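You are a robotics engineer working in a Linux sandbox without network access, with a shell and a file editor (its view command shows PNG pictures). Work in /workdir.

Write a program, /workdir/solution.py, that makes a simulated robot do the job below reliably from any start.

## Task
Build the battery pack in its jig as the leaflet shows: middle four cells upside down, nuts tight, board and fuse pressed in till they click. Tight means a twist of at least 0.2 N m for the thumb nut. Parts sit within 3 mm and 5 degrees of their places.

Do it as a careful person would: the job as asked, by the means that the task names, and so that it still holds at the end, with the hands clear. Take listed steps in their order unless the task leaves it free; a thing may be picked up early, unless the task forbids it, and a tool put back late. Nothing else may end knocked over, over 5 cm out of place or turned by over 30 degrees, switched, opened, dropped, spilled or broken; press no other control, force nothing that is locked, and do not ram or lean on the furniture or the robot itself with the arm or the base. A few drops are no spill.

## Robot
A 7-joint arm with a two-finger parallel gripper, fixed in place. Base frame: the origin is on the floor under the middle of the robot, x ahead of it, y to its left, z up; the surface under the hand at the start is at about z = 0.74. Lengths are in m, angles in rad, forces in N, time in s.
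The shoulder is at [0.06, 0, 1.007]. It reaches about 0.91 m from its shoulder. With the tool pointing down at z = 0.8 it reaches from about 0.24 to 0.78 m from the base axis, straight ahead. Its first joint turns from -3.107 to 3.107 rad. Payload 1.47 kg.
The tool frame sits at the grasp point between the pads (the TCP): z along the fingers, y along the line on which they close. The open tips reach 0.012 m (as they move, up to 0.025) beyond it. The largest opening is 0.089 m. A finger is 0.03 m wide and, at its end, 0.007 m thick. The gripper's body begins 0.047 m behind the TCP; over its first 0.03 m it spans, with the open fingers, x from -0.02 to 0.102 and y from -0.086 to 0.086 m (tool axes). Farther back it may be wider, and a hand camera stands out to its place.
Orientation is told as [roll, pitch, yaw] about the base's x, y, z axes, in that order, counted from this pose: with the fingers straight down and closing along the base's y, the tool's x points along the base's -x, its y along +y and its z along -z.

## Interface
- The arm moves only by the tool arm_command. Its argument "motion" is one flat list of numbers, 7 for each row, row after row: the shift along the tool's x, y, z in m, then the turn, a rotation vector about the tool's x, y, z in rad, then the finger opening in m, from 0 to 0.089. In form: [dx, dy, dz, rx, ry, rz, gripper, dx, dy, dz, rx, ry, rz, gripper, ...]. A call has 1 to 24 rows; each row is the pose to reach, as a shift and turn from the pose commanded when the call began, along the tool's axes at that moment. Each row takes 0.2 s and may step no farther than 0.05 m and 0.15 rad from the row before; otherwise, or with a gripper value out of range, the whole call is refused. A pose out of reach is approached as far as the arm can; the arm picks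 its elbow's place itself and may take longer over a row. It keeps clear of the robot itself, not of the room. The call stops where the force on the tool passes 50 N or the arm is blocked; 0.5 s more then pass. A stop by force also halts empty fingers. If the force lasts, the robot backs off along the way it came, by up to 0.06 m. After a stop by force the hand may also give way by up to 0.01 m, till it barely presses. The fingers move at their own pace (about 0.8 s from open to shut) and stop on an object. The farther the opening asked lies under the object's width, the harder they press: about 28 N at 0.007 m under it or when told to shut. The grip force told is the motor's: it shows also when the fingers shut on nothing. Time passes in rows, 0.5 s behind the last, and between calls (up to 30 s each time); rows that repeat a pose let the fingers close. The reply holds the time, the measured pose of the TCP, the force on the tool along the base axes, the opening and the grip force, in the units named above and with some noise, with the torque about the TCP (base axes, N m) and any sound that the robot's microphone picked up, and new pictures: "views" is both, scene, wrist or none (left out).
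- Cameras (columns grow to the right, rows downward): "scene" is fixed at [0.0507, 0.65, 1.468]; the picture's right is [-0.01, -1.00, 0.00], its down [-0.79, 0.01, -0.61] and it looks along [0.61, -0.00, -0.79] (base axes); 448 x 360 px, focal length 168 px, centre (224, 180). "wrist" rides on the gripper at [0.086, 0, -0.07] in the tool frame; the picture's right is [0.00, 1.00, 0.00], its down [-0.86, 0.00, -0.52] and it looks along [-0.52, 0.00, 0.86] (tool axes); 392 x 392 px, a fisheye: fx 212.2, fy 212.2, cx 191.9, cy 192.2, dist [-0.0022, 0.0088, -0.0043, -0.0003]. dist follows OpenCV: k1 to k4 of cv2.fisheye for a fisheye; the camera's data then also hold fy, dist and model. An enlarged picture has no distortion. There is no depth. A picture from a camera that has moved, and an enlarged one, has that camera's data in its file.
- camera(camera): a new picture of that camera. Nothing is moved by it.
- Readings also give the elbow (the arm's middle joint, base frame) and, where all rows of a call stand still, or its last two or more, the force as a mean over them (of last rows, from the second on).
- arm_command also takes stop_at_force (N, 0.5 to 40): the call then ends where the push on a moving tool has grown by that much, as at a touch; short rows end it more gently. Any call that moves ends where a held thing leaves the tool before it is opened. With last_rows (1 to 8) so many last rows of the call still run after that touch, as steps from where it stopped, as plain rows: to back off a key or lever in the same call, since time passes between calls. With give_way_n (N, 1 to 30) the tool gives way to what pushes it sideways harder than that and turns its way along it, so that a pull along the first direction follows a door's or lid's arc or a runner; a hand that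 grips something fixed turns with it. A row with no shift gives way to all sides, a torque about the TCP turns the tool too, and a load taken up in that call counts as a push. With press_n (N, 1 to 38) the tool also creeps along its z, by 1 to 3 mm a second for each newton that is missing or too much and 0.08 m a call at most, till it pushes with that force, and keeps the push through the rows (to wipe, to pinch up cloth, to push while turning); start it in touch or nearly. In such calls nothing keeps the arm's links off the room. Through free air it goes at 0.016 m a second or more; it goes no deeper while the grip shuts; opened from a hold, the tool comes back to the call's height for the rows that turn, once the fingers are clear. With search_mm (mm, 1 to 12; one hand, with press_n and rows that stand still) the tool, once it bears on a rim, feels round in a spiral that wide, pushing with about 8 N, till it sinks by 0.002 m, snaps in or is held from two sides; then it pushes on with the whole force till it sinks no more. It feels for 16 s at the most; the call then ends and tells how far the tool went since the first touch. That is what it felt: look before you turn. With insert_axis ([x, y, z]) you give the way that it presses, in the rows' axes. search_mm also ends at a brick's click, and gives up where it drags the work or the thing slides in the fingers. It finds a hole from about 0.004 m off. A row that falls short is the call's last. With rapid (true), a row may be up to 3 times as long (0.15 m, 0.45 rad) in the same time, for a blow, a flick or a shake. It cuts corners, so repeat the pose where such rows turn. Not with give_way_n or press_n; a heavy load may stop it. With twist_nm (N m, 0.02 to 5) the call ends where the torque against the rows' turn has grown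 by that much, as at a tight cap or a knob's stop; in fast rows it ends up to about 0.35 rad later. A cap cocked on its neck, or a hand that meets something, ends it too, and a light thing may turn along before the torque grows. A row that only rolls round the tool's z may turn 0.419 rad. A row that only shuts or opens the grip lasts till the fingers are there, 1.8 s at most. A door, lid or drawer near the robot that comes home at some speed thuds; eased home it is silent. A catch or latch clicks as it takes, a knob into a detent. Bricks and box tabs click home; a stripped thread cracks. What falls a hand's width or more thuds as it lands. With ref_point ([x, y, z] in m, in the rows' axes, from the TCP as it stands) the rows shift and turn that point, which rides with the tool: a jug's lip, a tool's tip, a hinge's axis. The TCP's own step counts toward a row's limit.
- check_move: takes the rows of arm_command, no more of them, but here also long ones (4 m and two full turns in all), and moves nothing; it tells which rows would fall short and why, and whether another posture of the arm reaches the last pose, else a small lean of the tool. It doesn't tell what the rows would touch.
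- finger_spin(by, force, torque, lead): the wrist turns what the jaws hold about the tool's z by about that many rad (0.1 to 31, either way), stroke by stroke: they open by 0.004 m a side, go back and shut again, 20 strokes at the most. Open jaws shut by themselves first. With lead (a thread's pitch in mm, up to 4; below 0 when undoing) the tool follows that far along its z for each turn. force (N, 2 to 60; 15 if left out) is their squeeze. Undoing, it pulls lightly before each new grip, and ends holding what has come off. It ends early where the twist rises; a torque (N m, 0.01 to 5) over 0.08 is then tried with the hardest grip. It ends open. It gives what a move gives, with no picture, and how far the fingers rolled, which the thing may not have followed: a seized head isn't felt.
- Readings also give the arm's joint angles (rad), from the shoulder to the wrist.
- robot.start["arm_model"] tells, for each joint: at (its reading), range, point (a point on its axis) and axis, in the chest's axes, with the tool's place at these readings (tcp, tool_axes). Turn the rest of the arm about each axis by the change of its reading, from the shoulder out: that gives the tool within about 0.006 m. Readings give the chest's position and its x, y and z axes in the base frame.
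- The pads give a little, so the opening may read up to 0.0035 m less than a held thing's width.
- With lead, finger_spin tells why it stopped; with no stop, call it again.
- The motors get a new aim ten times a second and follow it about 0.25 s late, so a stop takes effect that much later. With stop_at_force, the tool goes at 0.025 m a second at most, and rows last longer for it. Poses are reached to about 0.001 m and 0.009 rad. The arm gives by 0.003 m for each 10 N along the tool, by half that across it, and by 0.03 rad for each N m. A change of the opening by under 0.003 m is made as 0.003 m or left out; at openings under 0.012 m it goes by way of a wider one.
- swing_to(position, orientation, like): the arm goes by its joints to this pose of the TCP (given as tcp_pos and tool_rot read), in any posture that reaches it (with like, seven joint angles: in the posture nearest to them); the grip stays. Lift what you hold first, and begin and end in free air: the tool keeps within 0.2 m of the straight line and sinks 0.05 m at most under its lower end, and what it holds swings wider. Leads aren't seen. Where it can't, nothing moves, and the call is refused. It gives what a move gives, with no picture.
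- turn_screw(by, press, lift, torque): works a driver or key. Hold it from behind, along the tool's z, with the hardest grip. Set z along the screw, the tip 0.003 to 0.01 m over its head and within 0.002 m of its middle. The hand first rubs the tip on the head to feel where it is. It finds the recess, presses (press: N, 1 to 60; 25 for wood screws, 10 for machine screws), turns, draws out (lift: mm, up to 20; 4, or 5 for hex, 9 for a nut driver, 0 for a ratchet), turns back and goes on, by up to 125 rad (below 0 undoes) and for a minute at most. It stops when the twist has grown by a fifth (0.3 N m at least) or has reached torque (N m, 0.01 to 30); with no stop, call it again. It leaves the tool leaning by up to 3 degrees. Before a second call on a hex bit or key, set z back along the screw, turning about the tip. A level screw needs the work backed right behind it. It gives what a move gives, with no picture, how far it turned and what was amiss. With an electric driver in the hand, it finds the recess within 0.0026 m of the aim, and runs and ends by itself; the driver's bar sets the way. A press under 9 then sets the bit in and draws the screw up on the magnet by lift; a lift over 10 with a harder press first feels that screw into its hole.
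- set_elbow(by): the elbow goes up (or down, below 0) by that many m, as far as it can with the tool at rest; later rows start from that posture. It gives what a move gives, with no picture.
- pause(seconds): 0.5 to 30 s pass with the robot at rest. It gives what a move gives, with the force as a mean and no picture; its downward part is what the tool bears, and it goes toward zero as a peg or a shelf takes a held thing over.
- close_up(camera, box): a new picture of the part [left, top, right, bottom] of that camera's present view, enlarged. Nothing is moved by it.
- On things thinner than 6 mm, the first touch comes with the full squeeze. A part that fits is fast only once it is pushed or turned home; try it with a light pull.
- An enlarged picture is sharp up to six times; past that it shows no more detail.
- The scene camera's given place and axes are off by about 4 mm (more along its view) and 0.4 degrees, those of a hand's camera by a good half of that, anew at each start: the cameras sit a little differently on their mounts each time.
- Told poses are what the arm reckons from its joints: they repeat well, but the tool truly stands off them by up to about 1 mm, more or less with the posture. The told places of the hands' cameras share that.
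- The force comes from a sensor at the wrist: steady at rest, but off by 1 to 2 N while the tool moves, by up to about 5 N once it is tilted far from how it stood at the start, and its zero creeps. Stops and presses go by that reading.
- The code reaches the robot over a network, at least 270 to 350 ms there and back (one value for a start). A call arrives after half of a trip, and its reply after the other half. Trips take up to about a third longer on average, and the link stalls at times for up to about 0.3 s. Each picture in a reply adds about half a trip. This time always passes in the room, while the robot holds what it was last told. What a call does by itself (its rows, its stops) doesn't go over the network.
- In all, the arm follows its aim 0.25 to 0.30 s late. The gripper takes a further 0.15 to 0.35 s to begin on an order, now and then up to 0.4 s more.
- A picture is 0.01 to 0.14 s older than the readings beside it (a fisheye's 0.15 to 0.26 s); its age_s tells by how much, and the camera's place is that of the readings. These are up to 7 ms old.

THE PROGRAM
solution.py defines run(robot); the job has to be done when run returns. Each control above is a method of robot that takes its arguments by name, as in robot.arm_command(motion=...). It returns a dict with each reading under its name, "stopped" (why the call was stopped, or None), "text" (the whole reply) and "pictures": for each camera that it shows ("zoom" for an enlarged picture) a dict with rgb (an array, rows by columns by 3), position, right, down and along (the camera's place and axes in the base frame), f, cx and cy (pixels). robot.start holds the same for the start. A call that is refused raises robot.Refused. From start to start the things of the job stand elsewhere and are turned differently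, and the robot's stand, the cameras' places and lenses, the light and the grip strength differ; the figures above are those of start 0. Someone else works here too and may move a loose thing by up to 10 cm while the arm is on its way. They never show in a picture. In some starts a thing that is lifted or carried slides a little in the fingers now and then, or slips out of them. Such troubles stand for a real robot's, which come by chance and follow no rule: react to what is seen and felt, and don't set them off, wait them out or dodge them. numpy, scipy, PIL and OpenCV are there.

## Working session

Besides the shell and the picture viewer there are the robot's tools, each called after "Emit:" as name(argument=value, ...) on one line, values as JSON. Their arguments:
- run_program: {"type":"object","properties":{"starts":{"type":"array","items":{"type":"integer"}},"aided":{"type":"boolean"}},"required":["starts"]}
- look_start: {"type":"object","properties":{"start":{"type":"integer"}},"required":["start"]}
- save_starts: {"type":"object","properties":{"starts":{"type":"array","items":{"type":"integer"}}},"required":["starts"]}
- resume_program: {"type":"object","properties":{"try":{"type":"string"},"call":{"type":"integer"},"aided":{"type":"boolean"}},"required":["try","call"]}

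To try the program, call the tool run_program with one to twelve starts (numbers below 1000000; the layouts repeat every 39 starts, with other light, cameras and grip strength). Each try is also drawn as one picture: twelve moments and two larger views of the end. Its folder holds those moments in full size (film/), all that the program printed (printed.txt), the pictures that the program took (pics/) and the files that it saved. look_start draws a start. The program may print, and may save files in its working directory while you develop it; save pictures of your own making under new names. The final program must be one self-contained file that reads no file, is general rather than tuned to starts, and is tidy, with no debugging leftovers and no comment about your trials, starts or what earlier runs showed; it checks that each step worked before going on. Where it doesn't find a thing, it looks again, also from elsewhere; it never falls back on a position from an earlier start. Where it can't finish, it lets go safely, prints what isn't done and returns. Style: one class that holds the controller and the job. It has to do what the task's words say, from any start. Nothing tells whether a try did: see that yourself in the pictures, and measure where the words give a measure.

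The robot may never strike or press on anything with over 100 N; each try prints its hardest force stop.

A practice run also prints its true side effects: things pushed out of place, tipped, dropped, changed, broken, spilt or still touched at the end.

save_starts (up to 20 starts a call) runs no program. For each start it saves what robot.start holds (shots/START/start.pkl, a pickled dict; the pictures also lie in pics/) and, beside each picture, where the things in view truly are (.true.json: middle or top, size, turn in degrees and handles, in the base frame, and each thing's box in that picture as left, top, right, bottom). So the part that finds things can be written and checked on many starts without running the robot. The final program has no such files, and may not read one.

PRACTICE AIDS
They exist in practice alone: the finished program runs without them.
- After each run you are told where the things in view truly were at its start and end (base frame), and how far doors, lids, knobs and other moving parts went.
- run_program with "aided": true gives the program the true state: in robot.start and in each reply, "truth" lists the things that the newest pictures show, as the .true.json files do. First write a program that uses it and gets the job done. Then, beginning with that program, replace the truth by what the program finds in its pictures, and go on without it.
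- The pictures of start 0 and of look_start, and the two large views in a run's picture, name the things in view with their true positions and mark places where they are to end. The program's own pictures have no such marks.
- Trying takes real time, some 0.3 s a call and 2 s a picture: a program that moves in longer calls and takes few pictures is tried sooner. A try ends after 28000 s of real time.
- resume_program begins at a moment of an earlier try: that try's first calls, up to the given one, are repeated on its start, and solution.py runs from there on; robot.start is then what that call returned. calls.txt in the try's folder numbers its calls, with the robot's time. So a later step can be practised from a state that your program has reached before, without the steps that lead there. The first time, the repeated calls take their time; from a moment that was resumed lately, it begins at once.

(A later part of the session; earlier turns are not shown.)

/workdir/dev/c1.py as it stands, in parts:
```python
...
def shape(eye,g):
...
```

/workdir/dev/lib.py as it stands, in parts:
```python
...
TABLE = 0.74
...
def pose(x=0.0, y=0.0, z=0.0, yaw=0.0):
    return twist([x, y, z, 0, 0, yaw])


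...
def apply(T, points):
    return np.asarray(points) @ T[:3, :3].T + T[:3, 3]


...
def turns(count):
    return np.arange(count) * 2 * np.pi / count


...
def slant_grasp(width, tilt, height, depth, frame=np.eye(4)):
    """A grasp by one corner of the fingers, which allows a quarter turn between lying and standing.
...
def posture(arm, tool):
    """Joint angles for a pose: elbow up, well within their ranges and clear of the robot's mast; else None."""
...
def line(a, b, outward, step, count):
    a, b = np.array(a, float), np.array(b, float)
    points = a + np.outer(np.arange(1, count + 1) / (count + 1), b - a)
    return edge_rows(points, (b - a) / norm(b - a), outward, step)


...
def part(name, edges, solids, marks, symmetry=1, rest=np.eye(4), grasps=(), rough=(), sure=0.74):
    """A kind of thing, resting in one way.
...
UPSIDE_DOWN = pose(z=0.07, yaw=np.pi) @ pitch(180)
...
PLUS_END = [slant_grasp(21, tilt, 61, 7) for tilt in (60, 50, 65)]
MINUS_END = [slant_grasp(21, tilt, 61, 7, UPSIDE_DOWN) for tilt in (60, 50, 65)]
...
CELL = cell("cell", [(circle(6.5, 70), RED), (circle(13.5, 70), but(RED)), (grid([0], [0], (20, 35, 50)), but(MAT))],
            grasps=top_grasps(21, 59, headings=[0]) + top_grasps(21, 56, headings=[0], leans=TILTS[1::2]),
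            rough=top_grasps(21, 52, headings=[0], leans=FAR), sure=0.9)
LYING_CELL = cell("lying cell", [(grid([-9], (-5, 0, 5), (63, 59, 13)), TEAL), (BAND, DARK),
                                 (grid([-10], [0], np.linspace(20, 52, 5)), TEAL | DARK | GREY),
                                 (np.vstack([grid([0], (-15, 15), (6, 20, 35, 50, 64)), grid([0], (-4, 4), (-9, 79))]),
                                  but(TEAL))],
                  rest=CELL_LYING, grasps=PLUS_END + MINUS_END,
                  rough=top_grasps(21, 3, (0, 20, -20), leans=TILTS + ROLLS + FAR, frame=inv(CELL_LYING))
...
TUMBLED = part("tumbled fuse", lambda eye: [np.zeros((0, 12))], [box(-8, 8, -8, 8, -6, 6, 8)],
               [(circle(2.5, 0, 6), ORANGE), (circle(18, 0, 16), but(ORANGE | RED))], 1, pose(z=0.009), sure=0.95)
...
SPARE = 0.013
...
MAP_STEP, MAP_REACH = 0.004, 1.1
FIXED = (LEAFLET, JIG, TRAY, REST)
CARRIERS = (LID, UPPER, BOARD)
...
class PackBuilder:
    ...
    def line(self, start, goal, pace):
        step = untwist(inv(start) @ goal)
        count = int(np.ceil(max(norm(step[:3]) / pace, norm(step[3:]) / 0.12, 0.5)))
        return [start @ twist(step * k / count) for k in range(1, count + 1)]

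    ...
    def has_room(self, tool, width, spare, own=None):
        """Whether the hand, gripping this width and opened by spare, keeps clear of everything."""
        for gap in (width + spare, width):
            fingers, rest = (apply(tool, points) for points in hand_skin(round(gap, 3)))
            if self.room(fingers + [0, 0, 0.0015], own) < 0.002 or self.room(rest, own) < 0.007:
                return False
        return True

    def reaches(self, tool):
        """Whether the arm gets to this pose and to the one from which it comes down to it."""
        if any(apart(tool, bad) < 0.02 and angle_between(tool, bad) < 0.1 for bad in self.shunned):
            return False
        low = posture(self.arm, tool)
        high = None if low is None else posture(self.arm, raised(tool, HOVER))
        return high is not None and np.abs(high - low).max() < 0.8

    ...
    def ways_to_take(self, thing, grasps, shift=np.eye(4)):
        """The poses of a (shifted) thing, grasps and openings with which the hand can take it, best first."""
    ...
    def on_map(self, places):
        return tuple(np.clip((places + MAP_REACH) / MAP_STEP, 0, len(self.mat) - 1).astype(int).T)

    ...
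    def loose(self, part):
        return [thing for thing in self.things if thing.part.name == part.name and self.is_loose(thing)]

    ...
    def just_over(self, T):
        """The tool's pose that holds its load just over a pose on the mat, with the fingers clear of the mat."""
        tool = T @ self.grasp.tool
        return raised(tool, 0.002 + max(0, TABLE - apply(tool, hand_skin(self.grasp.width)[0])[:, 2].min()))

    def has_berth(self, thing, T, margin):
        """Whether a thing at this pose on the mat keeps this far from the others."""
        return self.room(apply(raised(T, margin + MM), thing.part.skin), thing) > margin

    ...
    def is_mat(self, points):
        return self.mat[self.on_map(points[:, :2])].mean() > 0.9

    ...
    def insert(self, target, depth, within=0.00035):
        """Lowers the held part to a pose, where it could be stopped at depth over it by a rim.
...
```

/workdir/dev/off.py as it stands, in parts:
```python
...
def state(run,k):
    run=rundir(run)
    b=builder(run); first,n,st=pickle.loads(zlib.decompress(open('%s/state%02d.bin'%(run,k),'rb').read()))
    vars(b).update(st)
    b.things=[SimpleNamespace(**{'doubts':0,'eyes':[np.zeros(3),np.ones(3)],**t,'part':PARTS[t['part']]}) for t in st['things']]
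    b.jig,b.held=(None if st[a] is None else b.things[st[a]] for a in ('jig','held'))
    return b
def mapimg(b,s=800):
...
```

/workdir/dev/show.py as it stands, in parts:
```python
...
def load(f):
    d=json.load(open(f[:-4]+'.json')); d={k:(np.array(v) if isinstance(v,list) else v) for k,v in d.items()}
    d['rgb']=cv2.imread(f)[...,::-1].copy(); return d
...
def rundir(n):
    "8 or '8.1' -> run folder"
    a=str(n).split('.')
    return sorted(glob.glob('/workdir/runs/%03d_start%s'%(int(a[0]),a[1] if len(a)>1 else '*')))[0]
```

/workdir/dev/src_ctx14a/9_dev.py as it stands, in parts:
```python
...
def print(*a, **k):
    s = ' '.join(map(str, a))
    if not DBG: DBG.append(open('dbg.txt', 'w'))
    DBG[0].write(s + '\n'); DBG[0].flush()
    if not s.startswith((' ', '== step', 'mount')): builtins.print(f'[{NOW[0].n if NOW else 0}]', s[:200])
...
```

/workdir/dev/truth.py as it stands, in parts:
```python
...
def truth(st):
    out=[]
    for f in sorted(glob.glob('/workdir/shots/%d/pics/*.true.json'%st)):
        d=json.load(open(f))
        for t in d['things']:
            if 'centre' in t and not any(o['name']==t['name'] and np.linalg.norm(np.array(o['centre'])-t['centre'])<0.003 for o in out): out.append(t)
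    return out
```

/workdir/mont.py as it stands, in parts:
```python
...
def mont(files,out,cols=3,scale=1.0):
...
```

```bash
cd /workdir; cat > dev/t_where.py <<'E'
import pickle,sys,numpy as np
sys.path.insert(0,'/workdir/dev')
from show import rundir
f=open(rundir(sys.argv[1])+'/truth.pkl','rb'); seen={}; a,b=int(sys.argv[2]),int(sys.argv[3])
while True:
    try: n,t=pickle.load(f)
    except EOFError: break
    t=t['things'] if isinstance(t,dict) else t
    if a<=n<=b:
        for c in t:
            if c['name']=='round cell' and (c['tilt']>3 and abs(c['centre'][2]-0.789)>0.002): seen.setdefault((tuple(float(v) for v in np.round(c['centre'],2)),c['tilt']),[]).append(n)
for k,v in seen.items(): print(k,v[0],v[-1],len(v))
E
python3 dev/t_where.py 55.66 140 260; echo; python3 dev/t_where.py 55.165 140 520
```

```text
((0.64, -0.02, 0.81), 88) 156 158 2
((0.64, -0.02, 0.75), 90) 166 231 4
((0.89, 0.11, 0.01), 90) 175 254 26
((0.64, -0.02, 0.81), 90) 219 221 2
((0.4, 0.47, 0.87), 180) 240 240 1

((0.36, 0.16, 0.81), 90) 154 296 8
((0.36, 0.16, 0.75), 90) 164 306 8
((0.34, 0.07, 0.01), 90) 173 503 19
((0.43, 0.36, 0.87), 180) 231 231 1
((0.41, 0.35, 0.87), 179) 274 274 1
((0.38, 0.12, 0.75), 90) 313 364 24
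((0.45, 0.35, 0.86), 180) 373 373 1
((0.18, 0.34, 0.81), 90) 395 397 2
((0.17, 0.35, 0.75), 90) 400 449 24
((0.23, 0.32, 0.75), 90) 458 519 24
```

View /workdir/runs/055_start66/film.png

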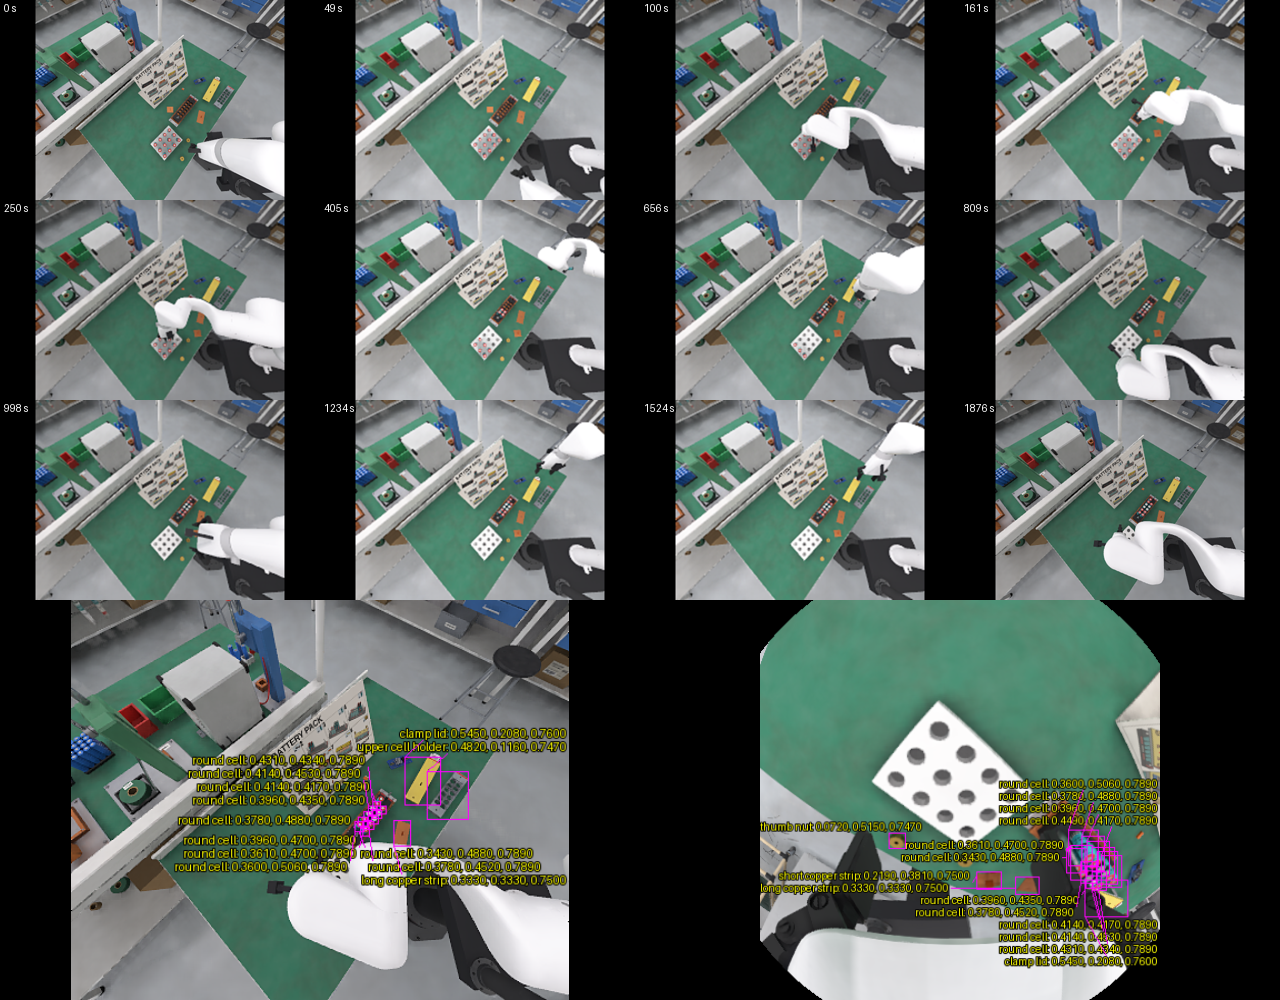

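```bash
cd /workdir/dev; cat > t_spots.py <<'E'
from off import *
import multiprocessing as mp
def one(run):
    b=state(run,5)
    cell=b.loose(CELL)[0]
    b.held,b.grasp,b.gap=cell,PLUS_END[0],0.021
    im,px=mapimg(b)
    free=b.mat.astype(np.uint8)
    t0=time.time(); n=0
    for spot in np.argwhere(b.mat[::5,::5])*5*MAP_STEP-MAP_REACH:
        r=norm(spot-b.arm.points[0,:2])
        if not 0.25<r<0.8: continue
        for yaw in turns(12):
            T=pose(*spot,TABLE,yaw)@LYING_CELL.rest
            tools=[b.just_over(T),T@MINUS_END[0].tool]
            if b.is_mat(apply(T,CELL.skin)) and b.has_berth(cell,T,0.012) and all(b.has_room(t,0.021,SPARE+0.002) for t in tools) and all(b.reaches(t) for t in tools):
                n+=1
                cv2.line(im,px(spot),px(spot+0.009*np.array([np.cos(yaw),np.sin(yaw)])),(255,255,0))
    print(run,n,time.time()-t0)
    return im[60:900,40:880]
if __name__=='__main__':
    runs=sys.argv[1:]
    with mp.Pool(2) as p: ims=p.map(one,runs)
    mont(ims,'/workdir/pics/a.png',2,0.9,runs)
E
python3 t_spots.py 55.66 55.165 55.60 55.64
```

```text
55.66 96 29.93246364593506
55.60 226 25.686315536499023
55.165 163 34.082414388656616
55.64 180 27.99033808708191
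```

View /workdir/pics/a.png

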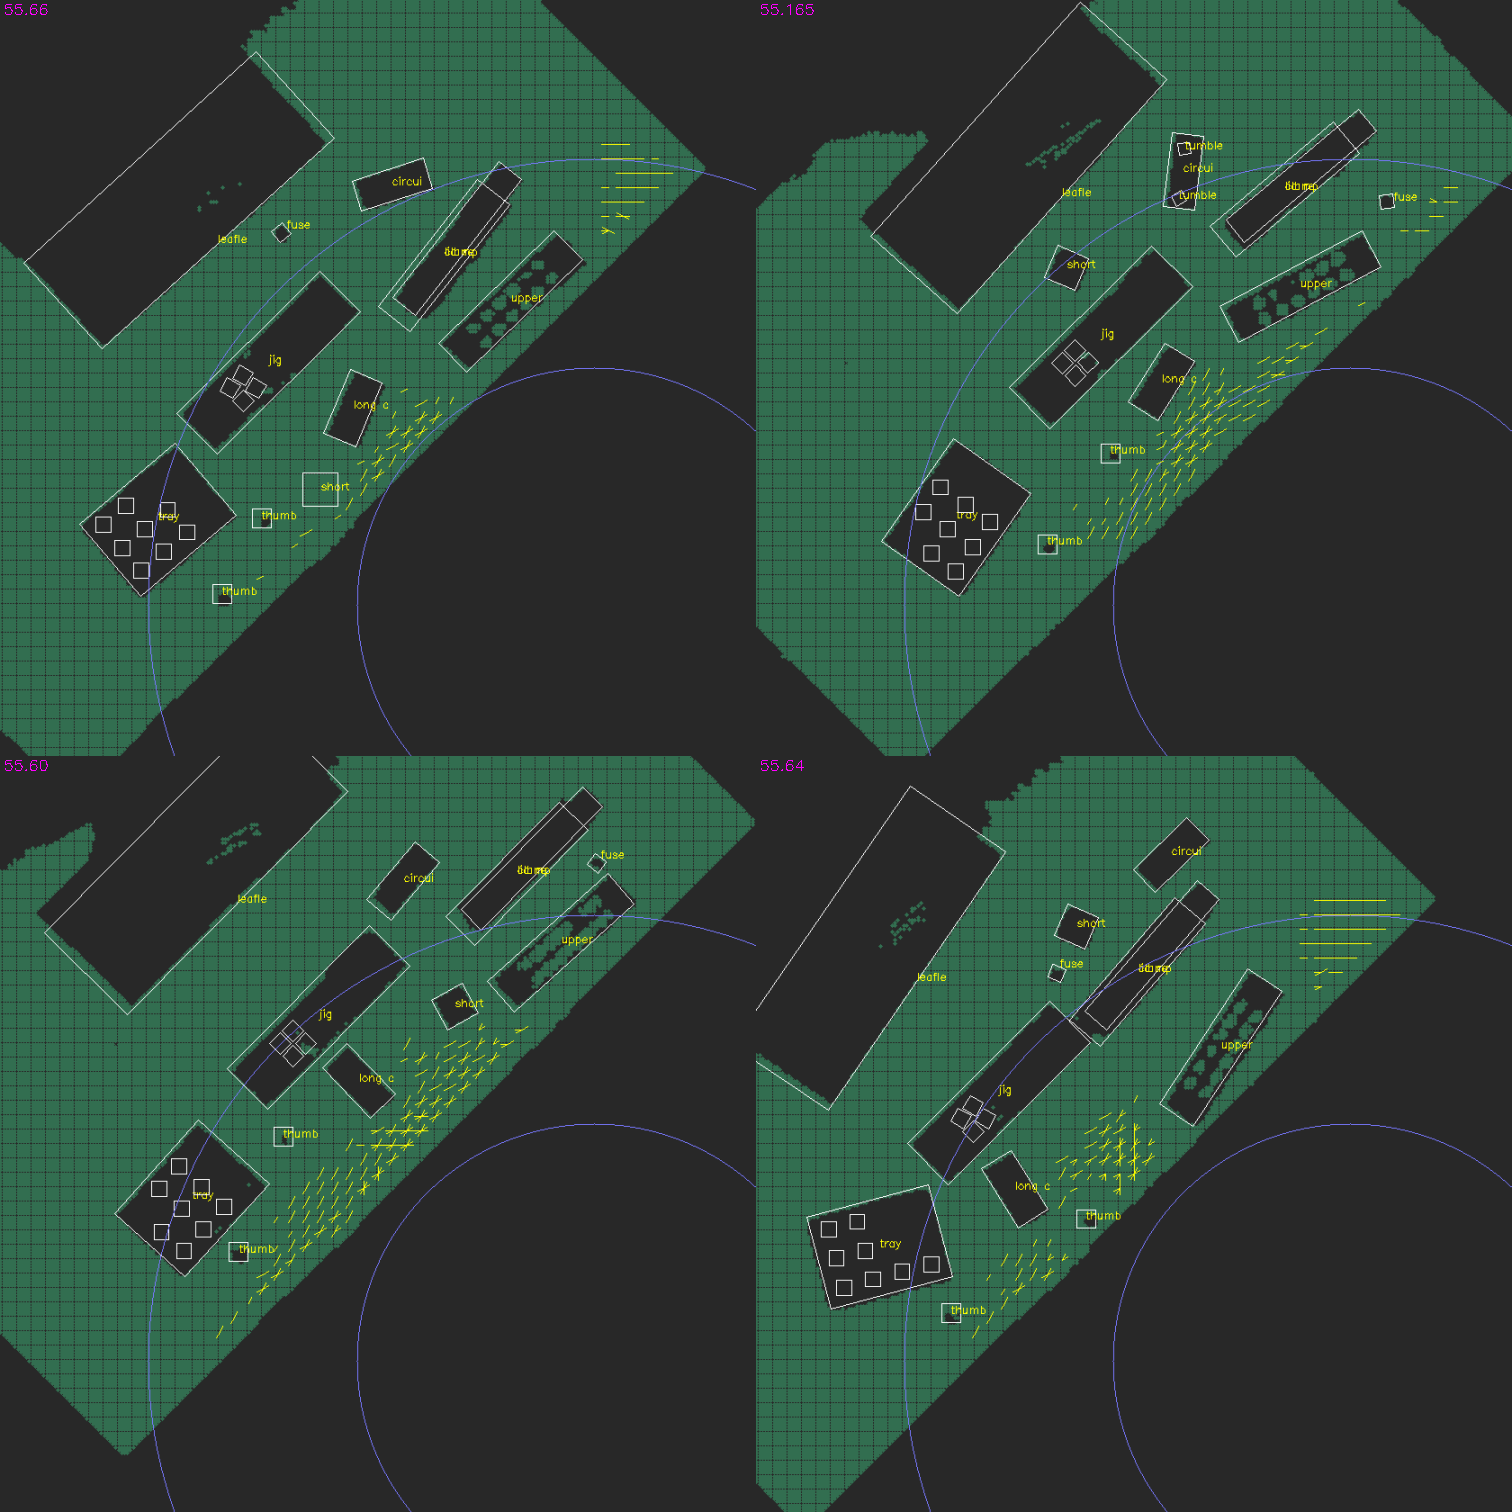

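```bash
cd /workdir/dev; cat > t_spots2.py <<'E'
from off import *
import multiprocessing as mp
def ground(b):
    g=np.where(b.mat,0,2).astype(np.uint8)
    g=cv2.morphologyEx(g,cv2.MORPH_OPEN,np.ones((5,5)))
    for t in b.things:
        if t is b.held or t.part is TUMBLED: continue
        c=(apply(t.pose,t.part.corners)[:,1::-1]+MAP_REACH)/MAP_STEP
        h=cv2.convexHull(c.astype(np.int32)); cv2.fillConvexPoly(g,h,1); cv2.polylines(g,[h],True,1,5)
    return g
def danger(b,g,spots,yaws):
    steps=np.arange(0.0,0.6,0.006); ang=turns(36)
    pts=spots[:,None,None]+np.c_[np.cos(ang),np.sin(ang)][None,:,None]*steps[:,None]
    v=g[b.on_map(pts.reshape(-1,2))].reshape(pts.shape[:-1])
    v=np.where(norm(pts-b.arm.points[0,:2],axis=-1)>0.8,2,v)
    first=(v!=0).argmax(-1); lost=(np.take_along_axis(v,first[...,None],-1)[...,0]==2)*np.exp(-steps[first]/0.2)
    w=np.sin(ang[:,None]-yaws)**6+0.08; w/=w.sum(0)
    return lost@w
G1={'60':PLUS_END[0],'-30':slant_grasp(21,-30,66,7)}
G2={'60':MINUS_END[0],'50':MINUS_END[1]}
def one(run):
    b=state(run,5); b.things=[t for t in b.things if t.part is not TUMBLED]
    cell=b.loose(CELL)[0]; b.held,b.gap=cell,0.021
    im,px=mapimg(b); g=ground(b)
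    spots=np.argwhere(g[::4,::4]==0)*4*MAP_STEP-MAP_REACH
    r=norm(spots-b.arm.points[0,:2],axis=1); spots=spots[(r>0.28)&(r<0.72)]
    yaws=turns(24); D=danger(b,g,spots,yaws); out=run
    for (n1,g1),(n2,g2) in product(G1.items(),G2.items()):
        b.grasp=g1; t0=time.time(); k=0
        for j in np.argsort(D.ravel()):
            i,y=np.unravel_index(j,D.shape); T=pose(*spots[i],TABLE,yaws[y])@LYING_CELL.rest
            tools=[T@g2.tool,b.just_over(T)]
            if all(posture(b.arm,t) is not None for t in tools) and b.is_mat(apply(T,CELL.skin)) and b.has_berth(cell,T,0.012) and all(b.has_room(t,0.021,SPARE+0.002) for t in tools) and all(b.reaches(t) for t in tools):
                if not k: out+=f' | {n1}/{n2} {D[i,y]:.3f}'
                col={'60':(255,255,0),'-30':(255,0,255)}[n1]
                cv2.arrowedLine(im,px(spots[i]),px(spots[i]+0.02*np.array([np.cos(yaws[y]),np.sin(yaws[y])])),col)
                k+=1
                if k>=4: break
    print(out,flush=True)
    return im[60:900,40:880]
if __name__=='__main__':
    runs=sys.argv[1:]
    with mp.Pool(2) as p: ims=p.map(one,runs)
    mont(ims,'/workdir/pics/a.png',2,0.9,runs)
E
time python3 t_spots2.py 55.66 55.165 55.60 55.68
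```

```text
55.165 | 60/60 0.004 | 60/50 0.001 | -30/60 0.000 | -30/50 0.000
55.66 | 60/60 0.288 | 60/50 0.002 | -30/60 0.000 | -30/50 0.000
55.60 | 60/60 0.195 | 60/50 0.083 | -30/60 0.014 | -30/50 0.000
55.68 | 60/60 0.049 | 60/50 0.000 | -30/60 0.000 | -30/50 0.000
real	1m40.223s
user	3m3.051s
sys	0m0.629s
```

View /workdir/pics/a.png

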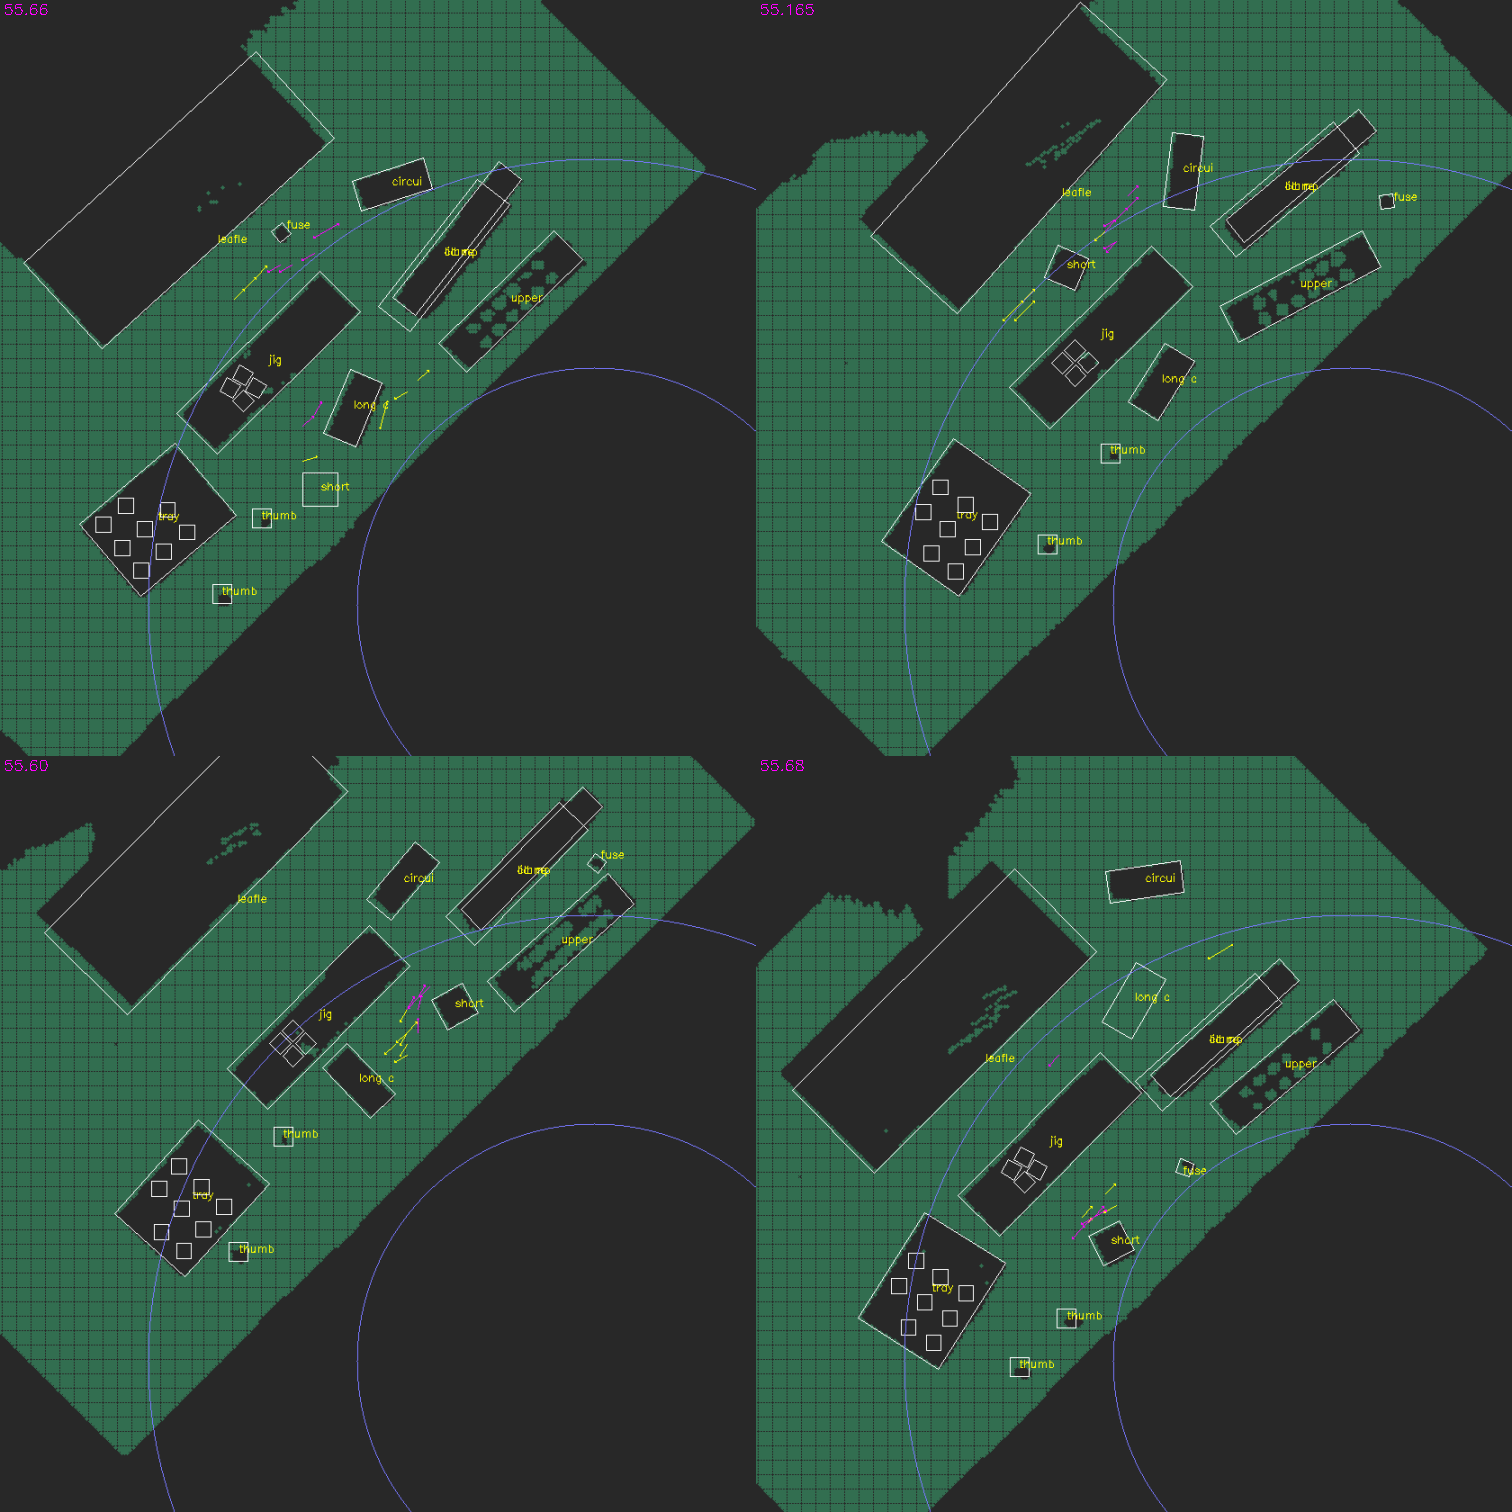

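```bash
cd /workdir/dev; ls ../runs/*/state05.bin | awk -F/ '{print $3}' | tr '\n' ' '; cat > t_spots2.py <<'E'
from off import *
import multiprocessing as mp
def ground(b):
    g=np.where(b.mat,0,3).astype(np.uint8)
    g=cv2.morphologyEx(g,cv2.MORPH_OPEN,np.ones((5,5)))
    for t in b.things:
        if t is b.held or t.part is TUMBLED: continue
        c=(apply(t.pose,t.part.corners)[:,1::-1]+MAP_REACH)/MAP_STEP
        k=2 if t.part in FIXED+CARRIERS else 1
        h=cv2.convexHull(c.astype(np.int32)); cv2.fillConvexPoly(g,h,k); cv2.polylines(g,[h],True,k,5)
    return g
def danger(b,g,spots,yaws):
    steps=np.arange(0.0,0.6,0.006); ang=turns(36)
    pts=spots[:,None,None]+np.c_[np.cos(ang),np.sin(ang)][None,:,None]*steps[:,None]
    v=g[b.on_map(pts.reshape(-1,2))].reshape(pts.shape[:-1])
    v=np.where(norm(pts-b.arm.points[0,:2],axis=-1)>0.8,3,v)
    go=np.cumprod(np.array([0.98,0.93,0,1])[v],-1)
    lost=(go*(v==3)).max(-1)
    w=np.sin(ang[:,None]-yaws)**6+0.08; w/=w.sum(0)
    return lost@w
sg=lambda t,f=np.eye(4):slant_grasp(21,t,57+7/np.tan(np.radians(abs(t))),7,f)
G1={t:sg(t) for t in (60,45,30,-30)}
G2={t:sg(t,UPSIDE_DOWN) for t in (60,50)}
def one(run):
    b=state(run,5); b.things=[t for t in b.things if t.part is not TUMBLED]
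    takes={n:sum(any(b.ways_to_take(c,[g1])) for c in b.loose(CELL)) for n,g1 in G1.items()}
    cell=b.loose(CELL)[0]; b.held,b.gap=cell,0.021
    im,px=mapimg(b); g=ground(b)
    spots=np.argwhere(g[::4,::4]==0)*4*MAP_STEP-MAP_REACH
    r=norm(spots-b.arm.points[0,:2],axis=1); spots=spots[(r>0.28)&(r<0.72)]
    yaws=turns(24); D=danger(b,g,spots,yaws); out=f'{run:7s}'; best={}
    ok=lambda t:posture(b.arm,t) is not None and b.has_room(t,0.021,SPARE+0.002) and b.reaches(t)
    for j in np.argsort(D.ravel()):
        i,y=np.unravel_index(j,D.shape); T=pose(*spots[i],TABLE,yaws[y])@LYING_CELL.rest
        if not (b.is_mat(apply(T,CELL.skin)) and b.has_berth(cell,T,0.012)): continue
        s=[n for n,g2 in G2.items() if any((m,n) not in best for m in G1) and ok(T@g2.tool)]
        for m,g1 in G1.items():
            b.grasp=g1
            if any((m,n) not in best for n in s) and ok(b.just_over(T)):
                for n in s:
                    if (m,n) not in best:
                        best[m,n]=D[i,y]
                        cv2.arrowedLine(im,px(spots[i]),px(spots[i]+0.025*np.array([np.cos(yaws[y]),np.sin(yaws[y])])),(255,255,0) if n==60 else (255,0,255))
        if len(best)==8: break
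    print(out,'takes',list(takes.values()),' | '.join(' '.join('%.2f'%best.get((m,n),9) for m in G1) for n in G2),flush=True)
    return im[60:900,40:880]
if __name__=='__main__':
    runs=sys.argv[1:]
    with mp.Pool(2) as p: ims=p.map(one,runs,1)
    mont(ims,'/workdir/pics/a.png',4,0.5,runs)
E
time python3 t_spots2.py 55.59 55.60 55.61 55.62 55.63 55.64 55.65 55.66 55.67 55.68 55.160 55.165
```

```text
009_start0 010_start0 011_start0 016_start0 016_start11 016_start15 016_start4 016_start5 016_start7 018_start1 018_start10 018_start12 018_start13 018_start2 018_start3 018_start6 018_start7 018_start8 018_start9 027_start1 027_start11 027_start13 027_start14 027_start16 027_start17 027_start18 027_start19 027_start4 027_start5 027_start6 027_start8 028_start39 028_start40 028_start41 028_start42 028_start45 028_start46 028_start47 028_start48 028_start49 028_start51 028_start52 028_start54 032_start41 032_start43 032_start44 032_start46 032_start50 032_start53 032_start55 032_start56 032_start57 032_start58 032_start78 032_start91 034_start79 034_start80 034_start81 034_start82 034_start83 034_start84 034_start85 034_start86 034_start87 034_start88 034_start94 034_start97 037_start119 037_start122 038_start120 038_start121 038_start123 038_start124 038_start125 038_start126 038_start127 038_start128 038_start129 038_start130 038_start131 038_start132 039_start120 039_start125 039_start128 039_start132 040_start130 040_start132 041_start120 041_start125 041_start130 043_start125 043_start134 043_start135 043_start136 043_start156 043_start157 046_start20 046_start21 046_start22 046_start27 053_start0 053_start11 053_start14 053_start18 053_start27 053_start7 054_start14 054_start18 054_start24 054_start27 054_start7 055_start160 055_start165 055_start59 055_start60 055_start61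 055_start62 055_start63 055_start64 055_start65 055_start66 055_start67 055_start68 55.59   takes [8, 6, 4, 4] 0.00 0.00 0.00 0.00 | 0.00 0.00 0.00 0.00
55.60   takes [8, 6, 4, 5] 0.27 0.12 0.12 0.12 | 0.18 0.11 0.11 0.11
55.61   takes [7, 6, 4, 4] 0.19 0.11 0.11 0.11 | 0.16 0.10 0.09 0.07
55.62   takes [8, 6, 5, 5] 0.00 0.00 0.00 0.00 | 0.00 0.00 0.00 0.00
55.64   takes [8, 6, 4, 5] 0.01 0.00 0.00 0.00 | 0.00 0.00 0.00 0.00
55.63   takes [6, 5, 5, 5] 0.14 0.00 0.00 0.00 | 0.14 0.00 0.00 0.00
55.65   takes [8, 5, 4, 4] 0.21 0.01 0.01 0.01 | 0.01 0.01 0.00 0.00
55.67   takes [8, 5, 3, 5] 0.16 0.09 0.01 0.01 | 0.12 0.08 0.01 0.01
55.66   takes [5, 5, 5, 5] 0.34 0.00 0.00 0.00 | 0.01 0.00 0.00 0.00
55.68   takes [8, 5, 3, 4] 0.07 0.03 0.00 0.00 | 0.04 0.00 0.00 0.00
55.160  takes [4, 4, 2, 3] 0.14 0.00 0.00 0.00 | 0.00 0.00 0.00 0.00
55.165  takes [7, 6, 6, 6] 0.01 0.00 0.00 0.00 | 0.00 0.00 0.00 0.00
real	1m31.830s
user	2m53.346s
sys	0m1.564s
```

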